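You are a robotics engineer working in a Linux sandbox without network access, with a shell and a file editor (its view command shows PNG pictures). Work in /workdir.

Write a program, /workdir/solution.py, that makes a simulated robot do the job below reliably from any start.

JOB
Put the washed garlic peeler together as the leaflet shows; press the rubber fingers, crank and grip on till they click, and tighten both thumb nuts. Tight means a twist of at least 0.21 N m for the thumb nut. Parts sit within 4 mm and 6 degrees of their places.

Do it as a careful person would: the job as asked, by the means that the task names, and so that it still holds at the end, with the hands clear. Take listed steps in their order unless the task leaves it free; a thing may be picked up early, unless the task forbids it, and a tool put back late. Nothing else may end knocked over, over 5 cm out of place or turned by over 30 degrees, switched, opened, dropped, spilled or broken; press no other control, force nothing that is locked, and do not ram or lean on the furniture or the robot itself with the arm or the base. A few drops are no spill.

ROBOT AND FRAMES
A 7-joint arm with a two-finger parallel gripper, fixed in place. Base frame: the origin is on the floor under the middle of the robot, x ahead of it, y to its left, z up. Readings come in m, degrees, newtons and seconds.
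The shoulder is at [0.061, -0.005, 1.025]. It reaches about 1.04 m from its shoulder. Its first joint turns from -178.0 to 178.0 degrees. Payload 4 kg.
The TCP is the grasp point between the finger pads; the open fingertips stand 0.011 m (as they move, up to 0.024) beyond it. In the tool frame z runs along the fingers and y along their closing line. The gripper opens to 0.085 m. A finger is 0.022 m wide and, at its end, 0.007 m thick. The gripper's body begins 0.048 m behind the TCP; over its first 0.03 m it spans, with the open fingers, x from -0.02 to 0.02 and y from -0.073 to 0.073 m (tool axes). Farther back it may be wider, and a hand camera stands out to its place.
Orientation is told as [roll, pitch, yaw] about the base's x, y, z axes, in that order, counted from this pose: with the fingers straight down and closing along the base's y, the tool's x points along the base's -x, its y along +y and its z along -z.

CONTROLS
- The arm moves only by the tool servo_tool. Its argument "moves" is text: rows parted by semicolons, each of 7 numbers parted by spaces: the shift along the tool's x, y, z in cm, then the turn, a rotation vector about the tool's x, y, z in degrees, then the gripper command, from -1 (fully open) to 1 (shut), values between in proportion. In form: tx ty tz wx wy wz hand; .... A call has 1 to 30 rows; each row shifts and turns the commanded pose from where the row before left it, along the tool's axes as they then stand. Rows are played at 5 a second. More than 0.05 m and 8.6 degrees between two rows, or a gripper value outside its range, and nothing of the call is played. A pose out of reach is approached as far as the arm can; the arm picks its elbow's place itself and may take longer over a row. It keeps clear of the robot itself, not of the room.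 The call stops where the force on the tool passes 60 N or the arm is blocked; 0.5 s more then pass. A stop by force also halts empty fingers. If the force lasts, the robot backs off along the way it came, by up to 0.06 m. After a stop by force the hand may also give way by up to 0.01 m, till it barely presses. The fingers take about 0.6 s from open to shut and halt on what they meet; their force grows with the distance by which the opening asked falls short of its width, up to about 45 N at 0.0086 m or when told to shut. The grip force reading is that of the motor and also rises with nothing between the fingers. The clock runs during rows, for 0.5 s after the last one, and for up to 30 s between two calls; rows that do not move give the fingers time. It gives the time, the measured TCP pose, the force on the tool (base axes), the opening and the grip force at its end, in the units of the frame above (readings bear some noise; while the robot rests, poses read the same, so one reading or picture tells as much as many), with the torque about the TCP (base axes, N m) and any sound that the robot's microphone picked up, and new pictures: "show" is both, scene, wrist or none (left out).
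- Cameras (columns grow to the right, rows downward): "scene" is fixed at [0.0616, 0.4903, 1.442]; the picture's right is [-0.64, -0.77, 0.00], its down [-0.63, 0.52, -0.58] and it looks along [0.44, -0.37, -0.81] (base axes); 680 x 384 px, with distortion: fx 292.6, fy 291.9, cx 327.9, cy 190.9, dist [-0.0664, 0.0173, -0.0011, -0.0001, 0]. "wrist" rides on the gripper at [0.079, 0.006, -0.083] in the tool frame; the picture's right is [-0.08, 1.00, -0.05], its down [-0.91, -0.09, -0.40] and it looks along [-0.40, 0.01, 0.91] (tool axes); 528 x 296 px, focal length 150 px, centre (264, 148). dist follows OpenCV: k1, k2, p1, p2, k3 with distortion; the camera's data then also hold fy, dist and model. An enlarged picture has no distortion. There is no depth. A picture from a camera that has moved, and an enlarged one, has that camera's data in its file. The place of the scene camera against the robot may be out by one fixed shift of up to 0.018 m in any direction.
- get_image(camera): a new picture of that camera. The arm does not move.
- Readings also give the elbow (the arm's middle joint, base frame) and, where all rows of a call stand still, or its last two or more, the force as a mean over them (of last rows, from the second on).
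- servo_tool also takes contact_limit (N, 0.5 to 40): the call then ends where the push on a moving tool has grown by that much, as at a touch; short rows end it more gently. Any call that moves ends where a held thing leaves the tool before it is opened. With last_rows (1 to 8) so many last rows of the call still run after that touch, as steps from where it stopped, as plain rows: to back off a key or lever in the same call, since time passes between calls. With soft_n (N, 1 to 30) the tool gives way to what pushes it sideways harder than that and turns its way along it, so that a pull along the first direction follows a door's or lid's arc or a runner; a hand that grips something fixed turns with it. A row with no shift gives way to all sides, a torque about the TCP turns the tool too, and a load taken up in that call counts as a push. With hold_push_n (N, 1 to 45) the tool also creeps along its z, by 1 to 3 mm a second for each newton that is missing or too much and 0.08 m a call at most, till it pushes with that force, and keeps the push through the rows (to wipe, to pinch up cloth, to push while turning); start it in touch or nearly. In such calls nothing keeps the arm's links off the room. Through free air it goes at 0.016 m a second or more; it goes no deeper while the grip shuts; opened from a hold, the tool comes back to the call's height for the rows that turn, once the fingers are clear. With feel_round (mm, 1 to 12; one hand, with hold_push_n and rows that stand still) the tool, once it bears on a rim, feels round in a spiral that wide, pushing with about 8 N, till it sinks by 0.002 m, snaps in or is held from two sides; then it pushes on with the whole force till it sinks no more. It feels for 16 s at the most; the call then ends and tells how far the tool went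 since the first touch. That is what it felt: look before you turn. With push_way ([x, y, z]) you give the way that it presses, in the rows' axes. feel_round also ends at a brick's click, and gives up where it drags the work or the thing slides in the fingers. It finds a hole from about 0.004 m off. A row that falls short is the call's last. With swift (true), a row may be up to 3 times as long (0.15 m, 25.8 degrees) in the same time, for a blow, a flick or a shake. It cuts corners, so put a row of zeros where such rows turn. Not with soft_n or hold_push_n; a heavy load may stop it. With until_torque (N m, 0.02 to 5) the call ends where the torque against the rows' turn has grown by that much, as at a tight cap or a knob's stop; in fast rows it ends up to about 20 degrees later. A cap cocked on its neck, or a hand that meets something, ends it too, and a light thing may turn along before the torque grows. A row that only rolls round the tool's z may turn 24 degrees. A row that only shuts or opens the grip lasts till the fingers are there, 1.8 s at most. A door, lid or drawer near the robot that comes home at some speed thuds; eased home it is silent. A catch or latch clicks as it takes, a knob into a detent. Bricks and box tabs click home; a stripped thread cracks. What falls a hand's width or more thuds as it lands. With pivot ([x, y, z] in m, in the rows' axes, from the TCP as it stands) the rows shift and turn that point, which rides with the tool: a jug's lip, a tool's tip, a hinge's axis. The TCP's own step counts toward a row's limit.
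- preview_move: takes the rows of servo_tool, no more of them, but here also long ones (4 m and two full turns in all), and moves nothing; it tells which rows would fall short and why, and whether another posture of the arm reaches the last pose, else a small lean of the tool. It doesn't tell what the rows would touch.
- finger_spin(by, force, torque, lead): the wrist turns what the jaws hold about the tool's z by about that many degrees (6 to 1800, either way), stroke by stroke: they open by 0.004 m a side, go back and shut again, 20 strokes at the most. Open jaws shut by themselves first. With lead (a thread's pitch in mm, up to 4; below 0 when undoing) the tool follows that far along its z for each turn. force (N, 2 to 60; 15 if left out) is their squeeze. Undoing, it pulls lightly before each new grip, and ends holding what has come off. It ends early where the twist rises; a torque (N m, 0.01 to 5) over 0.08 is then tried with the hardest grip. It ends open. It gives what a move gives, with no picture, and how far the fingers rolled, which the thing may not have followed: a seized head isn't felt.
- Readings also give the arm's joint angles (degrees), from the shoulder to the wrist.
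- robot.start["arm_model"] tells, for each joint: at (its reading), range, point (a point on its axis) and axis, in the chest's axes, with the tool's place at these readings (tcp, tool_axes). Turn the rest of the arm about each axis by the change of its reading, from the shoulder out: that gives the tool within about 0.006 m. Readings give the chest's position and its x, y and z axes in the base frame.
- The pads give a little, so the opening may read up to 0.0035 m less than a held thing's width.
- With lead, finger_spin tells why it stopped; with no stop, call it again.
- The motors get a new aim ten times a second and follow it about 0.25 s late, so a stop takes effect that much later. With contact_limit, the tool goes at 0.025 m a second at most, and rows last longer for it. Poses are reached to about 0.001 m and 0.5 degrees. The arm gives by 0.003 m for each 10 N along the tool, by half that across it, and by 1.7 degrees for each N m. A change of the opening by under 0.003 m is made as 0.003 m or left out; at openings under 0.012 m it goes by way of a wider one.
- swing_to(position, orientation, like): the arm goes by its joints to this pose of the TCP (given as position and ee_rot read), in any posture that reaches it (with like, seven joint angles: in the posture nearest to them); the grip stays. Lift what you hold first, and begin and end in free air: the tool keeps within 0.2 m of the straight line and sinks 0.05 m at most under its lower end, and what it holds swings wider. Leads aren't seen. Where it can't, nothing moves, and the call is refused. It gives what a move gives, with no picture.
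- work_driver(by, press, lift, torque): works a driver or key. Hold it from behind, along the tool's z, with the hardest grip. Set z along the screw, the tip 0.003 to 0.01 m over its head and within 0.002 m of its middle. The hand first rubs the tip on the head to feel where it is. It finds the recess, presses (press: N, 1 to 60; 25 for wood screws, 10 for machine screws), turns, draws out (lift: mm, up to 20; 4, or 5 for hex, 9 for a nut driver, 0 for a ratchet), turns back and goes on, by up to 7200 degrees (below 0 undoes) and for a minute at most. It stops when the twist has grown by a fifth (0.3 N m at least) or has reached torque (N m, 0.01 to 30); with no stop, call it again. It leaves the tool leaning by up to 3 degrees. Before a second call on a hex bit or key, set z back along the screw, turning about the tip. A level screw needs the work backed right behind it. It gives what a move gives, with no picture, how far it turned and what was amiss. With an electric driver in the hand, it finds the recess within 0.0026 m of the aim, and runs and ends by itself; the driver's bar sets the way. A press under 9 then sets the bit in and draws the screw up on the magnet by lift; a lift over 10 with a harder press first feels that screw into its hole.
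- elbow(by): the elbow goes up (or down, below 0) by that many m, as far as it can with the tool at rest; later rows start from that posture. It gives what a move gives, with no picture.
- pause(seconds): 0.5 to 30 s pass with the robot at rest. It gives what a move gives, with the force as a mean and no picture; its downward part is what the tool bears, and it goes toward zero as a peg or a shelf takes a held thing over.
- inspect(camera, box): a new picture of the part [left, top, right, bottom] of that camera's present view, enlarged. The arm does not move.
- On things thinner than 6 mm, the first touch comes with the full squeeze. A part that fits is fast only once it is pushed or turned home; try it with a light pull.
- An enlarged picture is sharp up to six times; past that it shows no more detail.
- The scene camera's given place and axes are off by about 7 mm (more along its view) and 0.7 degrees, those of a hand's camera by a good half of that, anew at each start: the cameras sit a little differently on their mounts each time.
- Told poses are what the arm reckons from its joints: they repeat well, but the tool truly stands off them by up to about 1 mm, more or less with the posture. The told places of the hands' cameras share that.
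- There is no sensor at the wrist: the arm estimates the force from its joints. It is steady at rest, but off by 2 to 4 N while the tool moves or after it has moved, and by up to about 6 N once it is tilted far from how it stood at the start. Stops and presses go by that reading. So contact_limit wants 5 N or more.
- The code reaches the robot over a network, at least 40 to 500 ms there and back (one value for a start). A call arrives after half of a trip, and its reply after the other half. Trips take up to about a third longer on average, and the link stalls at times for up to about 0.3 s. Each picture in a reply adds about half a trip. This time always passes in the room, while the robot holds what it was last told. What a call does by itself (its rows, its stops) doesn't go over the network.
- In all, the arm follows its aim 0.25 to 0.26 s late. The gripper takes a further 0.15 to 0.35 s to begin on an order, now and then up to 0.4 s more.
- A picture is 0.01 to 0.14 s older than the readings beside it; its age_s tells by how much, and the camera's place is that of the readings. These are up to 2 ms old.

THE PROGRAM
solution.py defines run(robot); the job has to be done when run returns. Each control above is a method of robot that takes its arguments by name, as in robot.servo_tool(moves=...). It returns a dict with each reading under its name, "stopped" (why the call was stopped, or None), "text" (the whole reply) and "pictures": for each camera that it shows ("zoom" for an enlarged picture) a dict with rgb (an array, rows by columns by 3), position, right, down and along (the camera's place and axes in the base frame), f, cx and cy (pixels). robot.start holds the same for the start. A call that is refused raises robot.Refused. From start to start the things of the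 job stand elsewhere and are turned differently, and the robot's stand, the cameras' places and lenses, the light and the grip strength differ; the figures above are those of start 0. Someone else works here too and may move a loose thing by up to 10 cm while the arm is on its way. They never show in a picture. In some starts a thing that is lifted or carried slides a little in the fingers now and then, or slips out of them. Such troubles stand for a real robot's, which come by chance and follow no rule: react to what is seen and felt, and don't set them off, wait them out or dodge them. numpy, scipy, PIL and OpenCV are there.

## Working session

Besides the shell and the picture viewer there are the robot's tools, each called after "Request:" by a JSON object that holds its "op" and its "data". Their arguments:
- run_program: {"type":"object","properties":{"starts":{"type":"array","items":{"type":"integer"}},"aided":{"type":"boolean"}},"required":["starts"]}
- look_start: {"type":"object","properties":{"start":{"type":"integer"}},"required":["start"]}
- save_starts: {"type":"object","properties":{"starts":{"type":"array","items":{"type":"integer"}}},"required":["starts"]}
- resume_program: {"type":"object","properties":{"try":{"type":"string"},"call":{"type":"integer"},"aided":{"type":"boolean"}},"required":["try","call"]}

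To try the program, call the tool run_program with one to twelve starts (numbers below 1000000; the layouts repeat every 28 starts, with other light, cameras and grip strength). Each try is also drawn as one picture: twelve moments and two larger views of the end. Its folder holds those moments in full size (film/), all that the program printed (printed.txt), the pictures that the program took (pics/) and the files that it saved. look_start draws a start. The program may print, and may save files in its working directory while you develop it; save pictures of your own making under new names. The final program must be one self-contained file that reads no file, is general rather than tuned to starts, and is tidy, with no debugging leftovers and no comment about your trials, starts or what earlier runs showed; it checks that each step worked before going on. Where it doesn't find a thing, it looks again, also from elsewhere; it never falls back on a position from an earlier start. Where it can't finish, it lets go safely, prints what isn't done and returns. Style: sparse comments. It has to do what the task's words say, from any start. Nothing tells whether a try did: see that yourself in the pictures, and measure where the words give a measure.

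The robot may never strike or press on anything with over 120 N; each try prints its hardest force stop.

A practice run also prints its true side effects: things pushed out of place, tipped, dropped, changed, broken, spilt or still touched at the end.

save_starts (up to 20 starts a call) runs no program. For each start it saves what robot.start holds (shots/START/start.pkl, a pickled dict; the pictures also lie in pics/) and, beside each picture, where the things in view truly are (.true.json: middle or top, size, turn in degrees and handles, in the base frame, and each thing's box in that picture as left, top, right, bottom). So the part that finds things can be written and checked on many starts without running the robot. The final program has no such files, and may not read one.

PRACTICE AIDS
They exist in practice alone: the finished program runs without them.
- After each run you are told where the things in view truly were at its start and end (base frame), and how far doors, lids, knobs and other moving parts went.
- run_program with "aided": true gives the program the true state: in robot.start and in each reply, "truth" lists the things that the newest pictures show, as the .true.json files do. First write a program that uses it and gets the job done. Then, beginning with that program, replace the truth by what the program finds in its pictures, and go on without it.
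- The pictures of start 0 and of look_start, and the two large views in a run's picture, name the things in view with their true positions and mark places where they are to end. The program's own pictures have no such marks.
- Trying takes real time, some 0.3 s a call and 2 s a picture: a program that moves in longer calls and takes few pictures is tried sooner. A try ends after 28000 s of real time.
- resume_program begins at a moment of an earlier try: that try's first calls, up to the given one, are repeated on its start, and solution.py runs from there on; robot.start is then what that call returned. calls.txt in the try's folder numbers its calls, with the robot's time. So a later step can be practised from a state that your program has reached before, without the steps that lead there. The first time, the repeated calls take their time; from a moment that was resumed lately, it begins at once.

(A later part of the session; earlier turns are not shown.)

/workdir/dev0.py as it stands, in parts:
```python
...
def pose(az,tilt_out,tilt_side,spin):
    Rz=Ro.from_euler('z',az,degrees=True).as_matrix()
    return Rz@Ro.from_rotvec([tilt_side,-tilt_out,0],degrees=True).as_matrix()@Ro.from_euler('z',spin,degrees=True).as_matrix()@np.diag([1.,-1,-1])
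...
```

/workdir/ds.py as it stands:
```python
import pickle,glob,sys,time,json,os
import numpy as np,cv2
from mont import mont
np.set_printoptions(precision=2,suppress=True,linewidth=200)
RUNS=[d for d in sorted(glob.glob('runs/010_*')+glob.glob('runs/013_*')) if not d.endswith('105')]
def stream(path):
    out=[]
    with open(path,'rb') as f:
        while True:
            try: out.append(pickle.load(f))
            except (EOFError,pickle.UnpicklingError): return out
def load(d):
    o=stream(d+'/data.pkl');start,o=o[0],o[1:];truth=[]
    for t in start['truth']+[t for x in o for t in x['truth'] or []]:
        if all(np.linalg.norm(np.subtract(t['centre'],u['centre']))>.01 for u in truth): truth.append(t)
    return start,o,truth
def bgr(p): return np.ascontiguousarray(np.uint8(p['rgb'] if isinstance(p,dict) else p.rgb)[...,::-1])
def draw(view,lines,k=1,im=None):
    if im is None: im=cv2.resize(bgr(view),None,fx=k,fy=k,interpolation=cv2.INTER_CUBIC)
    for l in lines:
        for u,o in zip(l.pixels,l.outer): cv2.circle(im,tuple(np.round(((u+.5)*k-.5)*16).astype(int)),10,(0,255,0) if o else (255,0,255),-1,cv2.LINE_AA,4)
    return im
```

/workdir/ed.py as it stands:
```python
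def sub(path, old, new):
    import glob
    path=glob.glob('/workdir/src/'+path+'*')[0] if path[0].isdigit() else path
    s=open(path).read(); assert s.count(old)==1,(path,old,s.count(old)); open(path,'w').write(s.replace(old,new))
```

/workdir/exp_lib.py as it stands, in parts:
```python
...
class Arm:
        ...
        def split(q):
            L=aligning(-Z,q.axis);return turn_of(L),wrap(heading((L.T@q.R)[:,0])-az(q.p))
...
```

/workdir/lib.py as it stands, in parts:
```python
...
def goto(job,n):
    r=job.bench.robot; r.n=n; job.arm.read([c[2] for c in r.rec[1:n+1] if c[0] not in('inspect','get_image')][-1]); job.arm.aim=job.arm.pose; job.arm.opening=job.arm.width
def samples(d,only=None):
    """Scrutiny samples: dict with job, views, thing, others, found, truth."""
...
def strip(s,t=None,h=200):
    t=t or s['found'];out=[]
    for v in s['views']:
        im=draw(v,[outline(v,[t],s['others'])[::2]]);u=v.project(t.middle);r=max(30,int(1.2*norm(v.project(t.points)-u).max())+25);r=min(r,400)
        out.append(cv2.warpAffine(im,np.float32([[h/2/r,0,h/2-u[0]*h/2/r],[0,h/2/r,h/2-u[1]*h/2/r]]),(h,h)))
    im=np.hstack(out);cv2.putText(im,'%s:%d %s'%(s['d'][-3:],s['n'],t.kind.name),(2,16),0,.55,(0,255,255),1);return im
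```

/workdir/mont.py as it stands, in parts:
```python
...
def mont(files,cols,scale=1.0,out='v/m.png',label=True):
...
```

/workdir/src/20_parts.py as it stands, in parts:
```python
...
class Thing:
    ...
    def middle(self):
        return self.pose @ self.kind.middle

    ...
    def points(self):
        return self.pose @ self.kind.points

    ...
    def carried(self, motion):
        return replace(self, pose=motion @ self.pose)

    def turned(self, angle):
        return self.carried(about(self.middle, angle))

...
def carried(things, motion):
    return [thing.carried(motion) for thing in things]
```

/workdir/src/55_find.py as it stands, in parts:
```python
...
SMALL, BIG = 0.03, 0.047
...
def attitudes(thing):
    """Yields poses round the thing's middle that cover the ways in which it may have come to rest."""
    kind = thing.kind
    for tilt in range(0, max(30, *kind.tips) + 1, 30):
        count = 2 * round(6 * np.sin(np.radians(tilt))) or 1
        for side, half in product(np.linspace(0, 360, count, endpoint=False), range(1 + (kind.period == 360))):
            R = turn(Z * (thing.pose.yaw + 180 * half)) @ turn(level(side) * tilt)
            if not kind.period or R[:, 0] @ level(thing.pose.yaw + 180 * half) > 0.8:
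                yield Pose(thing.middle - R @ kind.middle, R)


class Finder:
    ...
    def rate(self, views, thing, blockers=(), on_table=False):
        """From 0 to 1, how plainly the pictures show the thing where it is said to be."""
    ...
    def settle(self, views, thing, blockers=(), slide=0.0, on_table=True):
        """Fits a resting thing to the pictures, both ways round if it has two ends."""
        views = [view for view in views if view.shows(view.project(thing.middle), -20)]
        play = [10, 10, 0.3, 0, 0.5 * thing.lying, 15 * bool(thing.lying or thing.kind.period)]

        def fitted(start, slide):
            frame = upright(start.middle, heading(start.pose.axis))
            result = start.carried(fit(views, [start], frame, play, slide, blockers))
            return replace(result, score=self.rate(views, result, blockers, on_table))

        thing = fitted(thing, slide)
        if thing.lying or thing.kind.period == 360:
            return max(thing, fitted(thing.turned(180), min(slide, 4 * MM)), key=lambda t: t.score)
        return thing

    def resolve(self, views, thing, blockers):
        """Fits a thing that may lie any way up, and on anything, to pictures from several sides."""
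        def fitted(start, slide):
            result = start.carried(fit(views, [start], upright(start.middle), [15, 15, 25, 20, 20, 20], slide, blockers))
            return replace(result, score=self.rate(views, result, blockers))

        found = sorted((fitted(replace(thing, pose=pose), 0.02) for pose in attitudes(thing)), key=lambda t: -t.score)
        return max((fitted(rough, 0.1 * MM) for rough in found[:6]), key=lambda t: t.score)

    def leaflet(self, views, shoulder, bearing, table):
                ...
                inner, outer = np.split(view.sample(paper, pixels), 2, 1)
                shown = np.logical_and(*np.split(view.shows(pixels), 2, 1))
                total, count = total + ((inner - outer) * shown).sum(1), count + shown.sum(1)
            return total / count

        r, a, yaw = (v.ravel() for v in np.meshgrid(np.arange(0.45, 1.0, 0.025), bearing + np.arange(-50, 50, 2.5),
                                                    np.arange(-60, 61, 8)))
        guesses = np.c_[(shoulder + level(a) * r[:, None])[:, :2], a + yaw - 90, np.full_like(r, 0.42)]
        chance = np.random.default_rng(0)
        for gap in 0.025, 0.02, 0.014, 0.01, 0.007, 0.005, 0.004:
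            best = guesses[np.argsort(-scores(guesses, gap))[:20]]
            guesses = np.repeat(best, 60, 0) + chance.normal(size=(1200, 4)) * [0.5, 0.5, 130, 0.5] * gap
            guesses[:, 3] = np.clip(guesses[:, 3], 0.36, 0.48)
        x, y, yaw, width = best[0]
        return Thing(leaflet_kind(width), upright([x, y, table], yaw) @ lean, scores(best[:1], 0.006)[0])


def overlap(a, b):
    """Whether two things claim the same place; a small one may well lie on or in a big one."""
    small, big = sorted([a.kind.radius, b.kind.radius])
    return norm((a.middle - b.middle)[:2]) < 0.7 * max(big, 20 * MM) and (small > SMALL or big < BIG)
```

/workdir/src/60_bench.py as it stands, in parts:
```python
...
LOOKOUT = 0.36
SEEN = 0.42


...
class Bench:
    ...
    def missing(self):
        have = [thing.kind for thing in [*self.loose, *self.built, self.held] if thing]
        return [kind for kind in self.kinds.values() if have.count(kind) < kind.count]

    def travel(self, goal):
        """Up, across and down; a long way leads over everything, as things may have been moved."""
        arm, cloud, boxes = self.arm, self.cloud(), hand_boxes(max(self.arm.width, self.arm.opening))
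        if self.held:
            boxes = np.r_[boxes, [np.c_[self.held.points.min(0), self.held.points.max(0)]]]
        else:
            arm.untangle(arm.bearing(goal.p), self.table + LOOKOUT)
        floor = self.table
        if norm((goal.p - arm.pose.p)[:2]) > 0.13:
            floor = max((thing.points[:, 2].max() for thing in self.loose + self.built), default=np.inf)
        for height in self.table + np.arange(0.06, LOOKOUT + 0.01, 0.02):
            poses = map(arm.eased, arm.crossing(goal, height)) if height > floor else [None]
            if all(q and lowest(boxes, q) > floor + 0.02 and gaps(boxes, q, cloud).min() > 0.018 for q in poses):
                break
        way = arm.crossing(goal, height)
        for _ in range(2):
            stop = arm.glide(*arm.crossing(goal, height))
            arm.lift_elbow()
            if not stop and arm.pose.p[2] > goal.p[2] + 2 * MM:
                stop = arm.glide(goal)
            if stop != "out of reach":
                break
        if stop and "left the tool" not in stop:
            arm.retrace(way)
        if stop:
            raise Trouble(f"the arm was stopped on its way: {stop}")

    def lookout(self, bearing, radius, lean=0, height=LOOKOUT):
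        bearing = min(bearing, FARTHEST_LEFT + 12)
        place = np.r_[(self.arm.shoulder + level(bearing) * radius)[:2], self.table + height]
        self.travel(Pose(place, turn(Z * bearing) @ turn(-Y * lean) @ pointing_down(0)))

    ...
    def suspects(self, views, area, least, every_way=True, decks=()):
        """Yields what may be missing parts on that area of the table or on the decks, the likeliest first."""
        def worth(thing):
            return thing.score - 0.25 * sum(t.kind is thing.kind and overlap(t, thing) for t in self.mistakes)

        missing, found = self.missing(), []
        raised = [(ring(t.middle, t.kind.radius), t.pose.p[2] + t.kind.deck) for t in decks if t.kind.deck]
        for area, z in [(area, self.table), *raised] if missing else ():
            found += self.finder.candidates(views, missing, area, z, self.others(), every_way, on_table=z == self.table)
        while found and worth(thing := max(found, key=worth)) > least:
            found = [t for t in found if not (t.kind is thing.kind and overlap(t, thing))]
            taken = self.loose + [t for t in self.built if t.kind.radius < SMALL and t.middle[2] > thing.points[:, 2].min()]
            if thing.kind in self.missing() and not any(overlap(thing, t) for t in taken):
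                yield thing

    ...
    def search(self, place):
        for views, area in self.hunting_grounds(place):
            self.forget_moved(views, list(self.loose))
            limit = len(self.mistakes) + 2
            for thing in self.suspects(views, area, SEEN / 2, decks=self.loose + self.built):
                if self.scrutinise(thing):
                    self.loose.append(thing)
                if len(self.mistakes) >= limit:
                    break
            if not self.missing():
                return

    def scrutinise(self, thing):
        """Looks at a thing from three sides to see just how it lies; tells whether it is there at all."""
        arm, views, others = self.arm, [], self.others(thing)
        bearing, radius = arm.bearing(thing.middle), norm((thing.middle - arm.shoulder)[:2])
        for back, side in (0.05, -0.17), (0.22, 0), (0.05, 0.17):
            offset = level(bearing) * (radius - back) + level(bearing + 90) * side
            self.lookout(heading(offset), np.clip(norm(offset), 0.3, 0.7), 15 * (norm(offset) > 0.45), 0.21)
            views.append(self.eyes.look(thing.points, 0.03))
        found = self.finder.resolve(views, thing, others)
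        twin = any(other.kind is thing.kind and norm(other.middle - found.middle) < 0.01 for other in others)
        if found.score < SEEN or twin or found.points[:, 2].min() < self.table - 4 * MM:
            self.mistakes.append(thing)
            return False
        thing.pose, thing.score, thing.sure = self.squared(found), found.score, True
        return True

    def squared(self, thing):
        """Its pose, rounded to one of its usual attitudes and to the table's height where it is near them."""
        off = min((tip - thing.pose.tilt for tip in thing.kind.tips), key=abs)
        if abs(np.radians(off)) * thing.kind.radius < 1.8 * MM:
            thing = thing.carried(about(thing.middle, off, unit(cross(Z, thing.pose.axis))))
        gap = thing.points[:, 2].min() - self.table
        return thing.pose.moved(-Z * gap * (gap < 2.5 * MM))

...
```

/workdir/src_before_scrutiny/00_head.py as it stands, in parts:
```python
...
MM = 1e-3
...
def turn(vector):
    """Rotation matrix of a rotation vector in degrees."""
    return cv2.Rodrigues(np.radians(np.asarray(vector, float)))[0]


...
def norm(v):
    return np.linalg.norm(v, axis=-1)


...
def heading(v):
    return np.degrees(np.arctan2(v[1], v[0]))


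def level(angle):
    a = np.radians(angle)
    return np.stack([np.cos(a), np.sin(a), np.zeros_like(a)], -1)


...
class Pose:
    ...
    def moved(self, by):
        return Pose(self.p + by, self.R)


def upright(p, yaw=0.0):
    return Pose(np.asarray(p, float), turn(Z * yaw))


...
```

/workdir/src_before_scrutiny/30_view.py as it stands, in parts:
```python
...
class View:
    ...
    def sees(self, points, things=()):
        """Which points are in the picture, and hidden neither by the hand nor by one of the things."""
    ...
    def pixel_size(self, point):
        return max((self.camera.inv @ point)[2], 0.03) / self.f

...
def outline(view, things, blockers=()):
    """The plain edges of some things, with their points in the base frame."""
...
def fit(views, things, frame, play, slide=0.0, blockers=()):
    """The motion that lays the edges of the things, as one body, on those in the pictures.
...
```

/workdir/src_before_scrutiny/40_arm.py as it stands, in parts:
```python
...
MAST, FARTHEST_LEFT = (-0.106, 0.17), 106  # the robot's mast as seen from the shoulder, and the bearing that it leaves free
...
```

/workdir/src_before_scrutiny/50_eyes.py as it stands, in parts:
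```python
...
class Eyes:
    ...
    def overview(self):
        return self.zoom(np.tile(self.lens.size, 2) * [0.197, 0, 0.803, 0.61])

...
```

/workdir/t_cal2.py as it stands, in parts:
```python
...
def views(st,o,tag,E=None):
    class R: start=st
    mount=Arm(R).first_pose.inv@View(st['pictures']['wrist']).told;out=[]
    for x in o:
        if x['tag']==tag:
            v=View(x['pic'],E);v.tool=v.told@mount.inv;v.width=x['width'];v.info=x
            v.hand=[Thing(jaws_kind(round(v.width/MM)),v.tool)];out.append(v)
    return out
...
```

View /workdir/v/m.png

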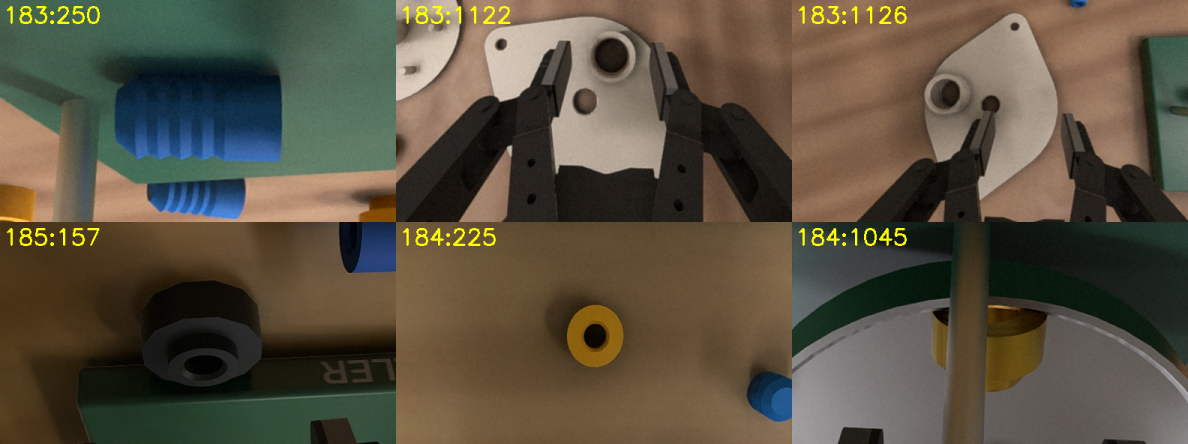

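```bash
cd /workdir && export OMP_NUM_THREADS=1 && cat > e1.py <<'E'
from ed import sub
sub('60', "bearing = min(bearing, FARTHEST_LEFT + 12)", "bearing = np.clip(bearing, -FARTHEST_LEFT, FARTHEST_LEFT + 12)")
sub('60', "SEEN = 0.42\n", "SUSPECT, SEEN, PLAIN = 0.2, 0.42, 0.6\n")
sub('60', '''        for back, side in (0.05, -0.17), (0.22, 0), (0.05, 0.17):
            offset = level(bearing) * (radius - back) + level(bearing + 90) * side
            self.lookout(heading(offset), np.clip(norm(offset), 0.3, 0.7), 15 * (norm(offset) > 0.45), 0.21)
''', '''        for back, side in (0.03, -0.17), (0.16, 0), (0.03, 0.17):
            offset = level(bearing) * max(0.27, radius - back) + level(bearing + 90) * side
            self.lookout(heading(offset), np.clip(norm(offset), 0.31, 0.72), 18 * (radius > 0.45), 0.21)
''')
sub('60', '''        found = self.finder.resolve(views, thing, others)
        twin = any(other.kind is thing.kind and norm(other.middle - found.middle) < 0.01 for other in others)
        if found.score < SEEN or twin or found.points[:, 2].min() < self.table - 4 * MM:
''', '''        found = self.finder.resolve(views, thing, others, self.table)
        if found.score < PLAIN or any(t.kind is thing.kind and norm(t.middle - found.middle) < 0.01 for t in others):
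''')
sub('55', '''    def resolve(self, views, thing, blockers):''', '''    def resolve(self, views, thing, blockers, table):''')
sub('55', '''            return replace(result, score=self.rate(views, result, blockers))

''', '''            sunk = max(0, table - 2 * MM - result.points[:, 2].min())
            shown = max(view.sees(result.points[::7], blockers).mean() for view in views)
            return replace(result, score=self.rate(views, result, blockers) * min(1, 0.4 + shown) - sunk / 0.025)

''')
sub('55', '''        return max((fitted(rough, 0.1 * MM) for rough in found[:6]), key=lambda t: t.score)
''', '''        chance = np.random.default_rng(0)
        for k in range(24):
            rough = found[k % 4]
            jolt = Pose(rough.middle + chance.normal(size=3) * MM, turn(chance.normal(size=3) * 0.2 / rough.kind.radius))
            found[k % 4] = max(rough, fitted(rough.carried(jolt @ upright(-rough.middle)), 6 * MM), key=lambda t: t.score)
        return max(found, key=lambda t: t.score)
''')
sub('55', '''    for tilt in range(0, max(30, *kind.tips) + 1, 30):
        count = 2 * round(6 * np.sin(np.radians(tilt))) or 1
''', '''    step = 30 if kind.radius < BIG or kind.clear else 12
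    for tilt in range(0, max(36, *kind.tips) + 1, step):
        count = 2 * round(170 / step * np.sin(np.radians(tilt))) or 1
''')
sub('60', '''        def worth(thing):
            return thing.score - 0.25 * sum(t.kind is thing.kind and overlap(t, thing) for t in self.mistakes)
''', '''        def worth(thing):
            taken = self.loose + [t for t in self.built if t.kind.radius < SMALL and t.middle[2] > thing.points[:, 2].min()]
            doubts = sum(1 + 9 * (t.kind is thing.kind or t.kind.radius < SMALL) for t in taken if overlap(t, thing))
            doubts += sum(t.kind is thing.kind and overlap(t, thing) for t in self.mistakes)
            return thing.score * 0.5 ** doubts * (0.17 < norm((thing.middle - self.arm.shoulder)[:2]) < 1)
''')
sub('60', '''            taken = self.loose + [t for t in self.built if t.kind.radius < SMALL and t.middle[2] > thing.points[:, 2].min()]
            if thing.kind in self.missing() and not any(overlap(thing, t) for t in taken):
''', '''            if thing.kind in self.missing():
''')
sub('60', "self.suspects(views, area, SEEN / 2,", "self.suspects(views, area, SUSPECT,")
sub('55', '''        if thing.lying or thing.kind.period == 360:
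            return max(thing, fitted(thing.turned(180), min(slide, 4 * MM)), key=lambda t: t.score)
        return thing
''', '''        if thing.lying or thing.kind.period == 360:
            other = fitted(thing.turned(180), min(slide, 4 * MM))
            if other.score > thing.score + 0.05 * (thing.sure and thing.kind.period > 0):
                return other
        return thing
''')
sub('55', "play = [10, 10, 0.3, 0,", "play = [10, 10, 0.3 if on_table else 0.6, 0,")
sub('60', '''        """Up, across and down; a long way leads over everything, as things may have been moved."""''', '''        """Up, across and down; a long way leads over all loose things, as they may have been moved."""''')
sub('60', "for thing in self.loose + self.built), default=np.inf)", "for thing in self.loose), default=self.table + 0.035)\n        if not self.built:\n            floor = np.inf")
E
python e1.py; cat > t_scr.py <<'E'
from lib import *
for d in sorted(glob.glob('runs/'+sys.argv[1]))[int(sys.argv[2])::2]:
    if not os.path.exists(d+'/samples.pkl'): continue
    ok=[];fa=[];T=[]
    for s in samples(d):
        u=s['truth'];b=s['job'].bench;near=u and norm(u['centre']-s['thing'].middle)<.04
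        if not near and s['score']<.25: continue
        t0=time.time();t=b.finder.resolve(s['views'],s['thing'],s['others'],b.table);T.append(time.time()-t0)
        if near and norm(u['centre']-t.middle)<4*MM and abs(t.pose.tilt-u['tilt'])<6: ok.append(t.score)
        elif near or abs(t.score-s['score'])>.1 and t.score>.4 or .45<t.score<.68: print(d[-3:],s['n'],t.kind.name,'tilt %.0f s %.2f->%.2f'%(t.pose.tilt,s['score'],t.score),near and (((u['centre']-t.middle)/MM).round(),u['tilt']))
    print(d[-3:],'ok',len(ok),'min %.2f'%min(ok+[1]),'cpu %.1f %.1f'%(np.mean(T),max(T)))
E
(python t_scr.py '028_*' 0 & python t_scr.py '028_*' 1; wait)
```

```text
183 217 nut tilt 1 s 0.62->0.63 None
183 386 crank tilt 88 s 0.70->0.43 None
183 433 crank tilt 85 s 0.80->0.42 None
183 594 crank tilt 108 s 0.72->0.51 None
183 618 crank tilt 89 s 0.60->0.41 None
183 634 crank tilt 86 s 0.79->0.43 None
183 ok 10 min 0.74 cpu 5.3 10.5
185 ok 14 min 0.60 cpu 5.9 12.0
187 294 grip tilt 39 s 0.79->0.68 None
187 304 grip tilt 40 s 0.86->0.72 None
187 ok 5 min 0.75 cpu 4.0 4.8
184 227 collar tilt 1 s 0.89->0.90 (array([ 0., -1.,  2.]), 180)
184 328 crank tilt 89 s 0.67->0.67 None
184 342 crank tilt 90 s 0.67->0.67 None
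184 417 pan tilt 25 s 0.26->0.43 None
184 808 lid tilt 16 s 0.53->0.95 None
184 1007 bush tilt 99 s 0.51->0.51 None
184 1019 bush tilt 78 s 0.48->0.51 None
184 1077 bush tilt 99 s 0.47->0.50 None
184 ok 5 min 0.85 cpu 5.4 11.1
186 272 grip tilt 5 s 0.52->0.53 None
186 289 grip tilt 6 s 0.53->0.53 None
186 357 finger tilt 82 s 0.72->0.40 False
186 878 nut tilt 43 s 0.53->0.55 False
186 884 crank tilt 86 s 0.59->0.45 None
186 939 crank tilt 83 s 0.74->0.41 None
186 945 crank tilt 96 s 0.73->0.49 None
186 995 crank tilt 85 s 0.73->0.43 None
186 1001 crank tilt 89 s 0.72->0.48 None
186 1291 crank tilt 96 s 0.72->0.52 None
186 1315 crank tilt 87 s 0.75->0.42 None
186 ok 21 min 0.74 cpu 5.7 11.4
188 ok 14 min 0.73 cpu 5.1 10.2
```

```bash
cd /workdir && export OMP_NUM_THREADS=1 && cat > sv.py <<'E'
from lib import *
ims=[]
for a in sys.argv[2:]:
    r,ns=a.split(':')
    for s in samples(glob.glob('runs/%s_start%s'%(sys.argv[1],r))[0],list(map(int,ns.split(',')))):
        b=s['job'].bench;t=b.finder.resolve(s['views'],s['thing'],s['others'],b.table);ims.append(strip(s,t,180))
        print(r,s['n'],'%.2f'%t.score,'tilt %.0f'%t.pose.tilt,'bottom %.1f'%((t.points[:,2].min()-b.table)/MM),['%.2f/%.2f'%(b.finder.rate([v],t,s['others']),v.sees(t.points,s['others']).mean()) for v in s['views']])
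mont(ims,2,1,label=False)
E
python sv.py 028 183:166,217,594 187:304 184:328,417 185:395 186:1291
```

```text
183 166 0.89 tilt 180 bottom -1.8 ['0.88/1.00', '0.90/1.00', '0.87/1.00']
183 217 0.63 tilt 1 bottom 8.2 ['0.54/0.55', '0.59/0.65', '0.71/0.66']
183 594 0.51 tilt 108 bottom 7.1 ['0.85/0.57', '0.25/0.57', '0.39/0.57']
187 304 0.72 tilt 40 bottom -3.6 ['0.85/0.51', '0.00/0.00', '0.71/0.51']
184 328 0.67 tilt 89 bottom -0.4 ['0.64/1.00', '0.00/0.00', '0.70/1.00']
184 417 0.43 tilt 25 bottom 8.1 ['0.27/0.97', '0.21/0.22', '0.61/0.95']
185 395 0.60 tilt 84 bottom -0.0 ['0.46/1.00', '0.75/1.00', '0.60/1.00']
186 1291 0.52 tilt 96 bottom -1.2 ['0.56/0.49', '0.33/0.49', '0.79/0.49']
```

View /workdir/v/m.png

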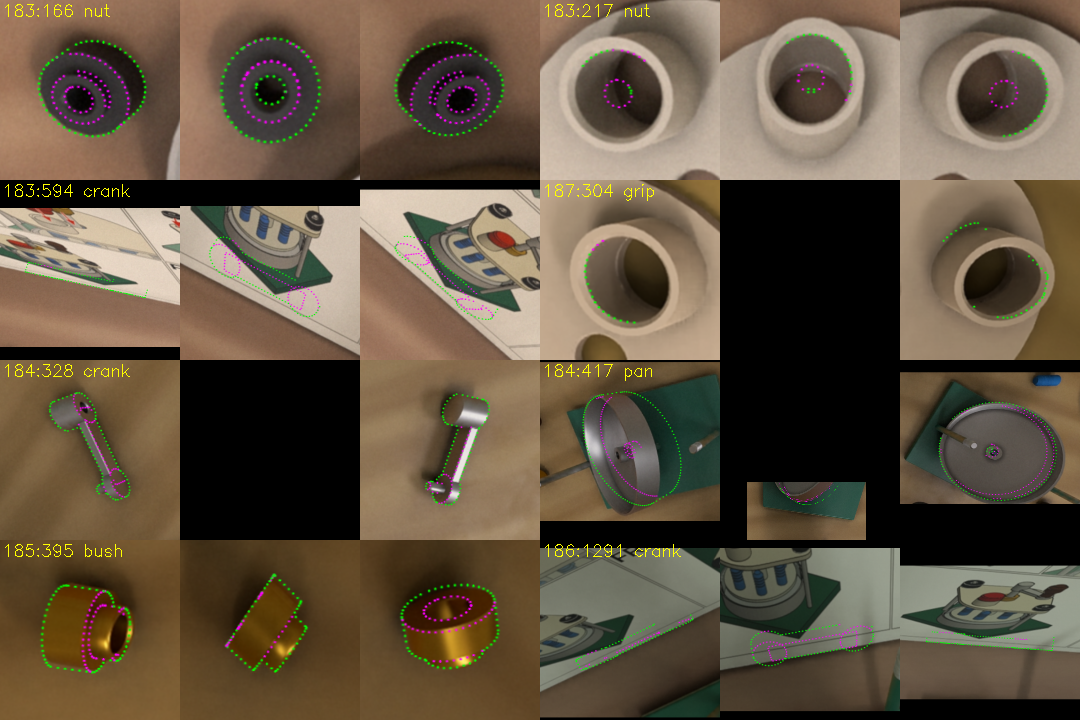

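```bash
cd /workdir && export OMP_NUM_THREADS=1 && cat > e1.py <<'E'
from ed import sub
sub('60', "0.2, 0.42, 0.6\n", "0.2, 0.42, 0.56\n")
sub('55', "max(36, *kind.tips)", "max(48, *kind.tips)")
sub('55', '''            shown = max(view.sees(result.points[::7], blockers).mean() for view in views)
            return replace(result, score=self.rate(views, result, blockers) * min(1, 0.4 + shown) - sunk / 0.025)
''', '''            return replace(result, score=self.rate(views, result, blockers) * openness(views, result, blockers) - sunk / 0.025)
''')
sub('55', '''def attitudes(thing):
''', '''def openness(views, thing, blockers):
    """1 if some picture would show most of the thing, and less the more of it is hidden in all of them."""
    shares = [view.sees(thing.points[::7], blockers).mean() for view in views]
    view = views[np.argmax(shares)]
    line = outline(view, [thing])
    return min(1, 0.45 + max(shares) * view.sees(line.points[line.outer], blockers).sum() / (line.outer.sum() + 1))


def attitudes(thing):
''')
E
python e1.py; (python t_scr.py '028_*' 0 & python t_scr.py '028_*' 1; wait) | grep -v "crank.*->0.[34]"; cat > t_ex.py <<'E'
from lib import *
for r,n,m in (183,247,250),(185,154,157),(184,1040,1045):
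    s=next(samples('runs/028_start%d'%r,[n]));job=s['job'];b=job.bench;t=s['found'];print('bottom',(t.points[:,2].min()-b.table)/MM);t.pose=b.squared(t);goto(job,m);v=b.eyes.overview()
    f=b.finder.settle([v],t,s['others'],8*MM,on_table=False);print(f.score,(f.middle-t.middle)/MM,v.pixel_size(t.middle),v.sees(t.points,s['others']).mean())
    f=t.carried(fit([v],[t],upright(t.middle),[3,3,3,1,1,3],8*MM,s['others']));print(b.finder.rate([v],f,s['others']),(f.middle-t.middle)/MM)
E
python t_ex.py
```

```text
Still running in the background as job /tmp/bash_jobs.1000/0a4d409585b9 (pid 9228).
```

```bash
cat /tmp/bash_jobs.1000/0a4d409585b9/stdout /tmp/bash_jobs.1000/0a4d409585b9/stderr
```

```text
183 217 nut tilt 1 s 0.62->0.46 None
183 ok 10 min 0.74 cpu 5.5 13.3
185 ok 14 min 0.60 cpu 5.9 14.5
187 294 grip tilt 53 s 0.79->0.49 None
187 304 grip tilt 60 s 0.86->0.56 None
187 ok 5 min 0.75 cpu 3.9 4.5
184 227 collar tilt 1 s 0.89->0.90 (array([ 0., -1.,  2.]), 180)
184 328 crank tilt 89 s 0.67->0.67 None
184 342 crank tilt 90 s 0.67->0.67 None
184 417 pan tilt 37 s 0.26->0.85 None
184 808 lid tilt 16 s 0.53->0.95 None
184 881 grip tilt 11 s 0.76->0.55 None
184 1007 bush tilt 99 s 0.51->0.48 None
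184 1019 bush tilt 77 s 0.48->0.49 None
184 1077 bush tilt 80 s 0.47->0.47 None
184 ok 5 min 0.85 cpu 5.9 13.8
186 272 grip tilt 5 s 0.52->0.52 None
186 289 grip tilt 3 s 0.53->0.53 None
186 878 nut tilt 43 s 0.53->0.55 False
186 ok 21 min 0.74 cpu 5.8 13.8
188 ok 14 min 0.75 cpu 5.8 14.0
bottom 13.708615096815645
0 [0. 0. 0.] 0.00013884427753695964 0.0
0 [0. 0. 0.]
bottom -1.1225895827954302
0 [0. 0. 0.] 0.00016599426035506987 0.0
0 [0. 0. 0.]
bottom 19.352372965556807
0.555184664069174 [ 0.6  -2.12 -0.67] 0.00016478866236206965 0.614406779661017
0.5542439865075535 [ 0.66 -2.21 -0.74]
```

```bash
cd /workdir && ls && wc -l src/* && cat build.sh
```

```text
__pycache__
build.sh
cal.pkl
cal2.pkl
col.pkl
dev0.py
devtail.py
ds.py
e1.py
ed.py
exp1.py
exp2.py
exp3.py
exp4.py
exp5.py
exp6.py
exp_lib.py
found.pkl
gfit.py
hist
hold0.pkl
hold1.pkl
jj.py
lastpic.py
leaf.pkl
lg.py
lib.py
lib0.py
mont.py
pics
rc.py
runs
shots
slips.py
solution.py
sp.py
sp2.py
src
src_before_scrutiny
st.py
start0
sv.py
t_b.py
t_cal.py
t_cal2.py
t_click.py
t_col.py
t_elbow.py
t_ex.py
t_far.py
t_far2.py
t_find.py
t_flip.py
t_hold.py
t_hold2.py
t_hold3.py
t_label.py
t_leaf.py
t_nut.py
t_pad.py
t_plan.py
t_prev.py
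t_res.py
t_res2.py
t_resc.py
t_resc2.py
t_rot.py
t_scr.py
t_shape.py
t_slide.py
v
  105 src/00_head.py
  117 src/10_solids.py
  134 src/20_parts.py
  206 src/30_view.py
  176 src/40_arm.py
  139 src/50_eyes.py
  205 src/55_find.py
  254 src/60_bench.py
  172 src/70_plan.py
  517 src/80_job.py
 2025 total
#!/bin/sh
# ./build.sh [final]
cd /workdir; cat src/[0-9]*.py > solution.py; [ "$1" = final ] || cat devtail.py >> solution.py
python -m py_compile solution.py && mkdir -p hist && cp solution.py hist/$(date +%d_%H%M%S).py
```

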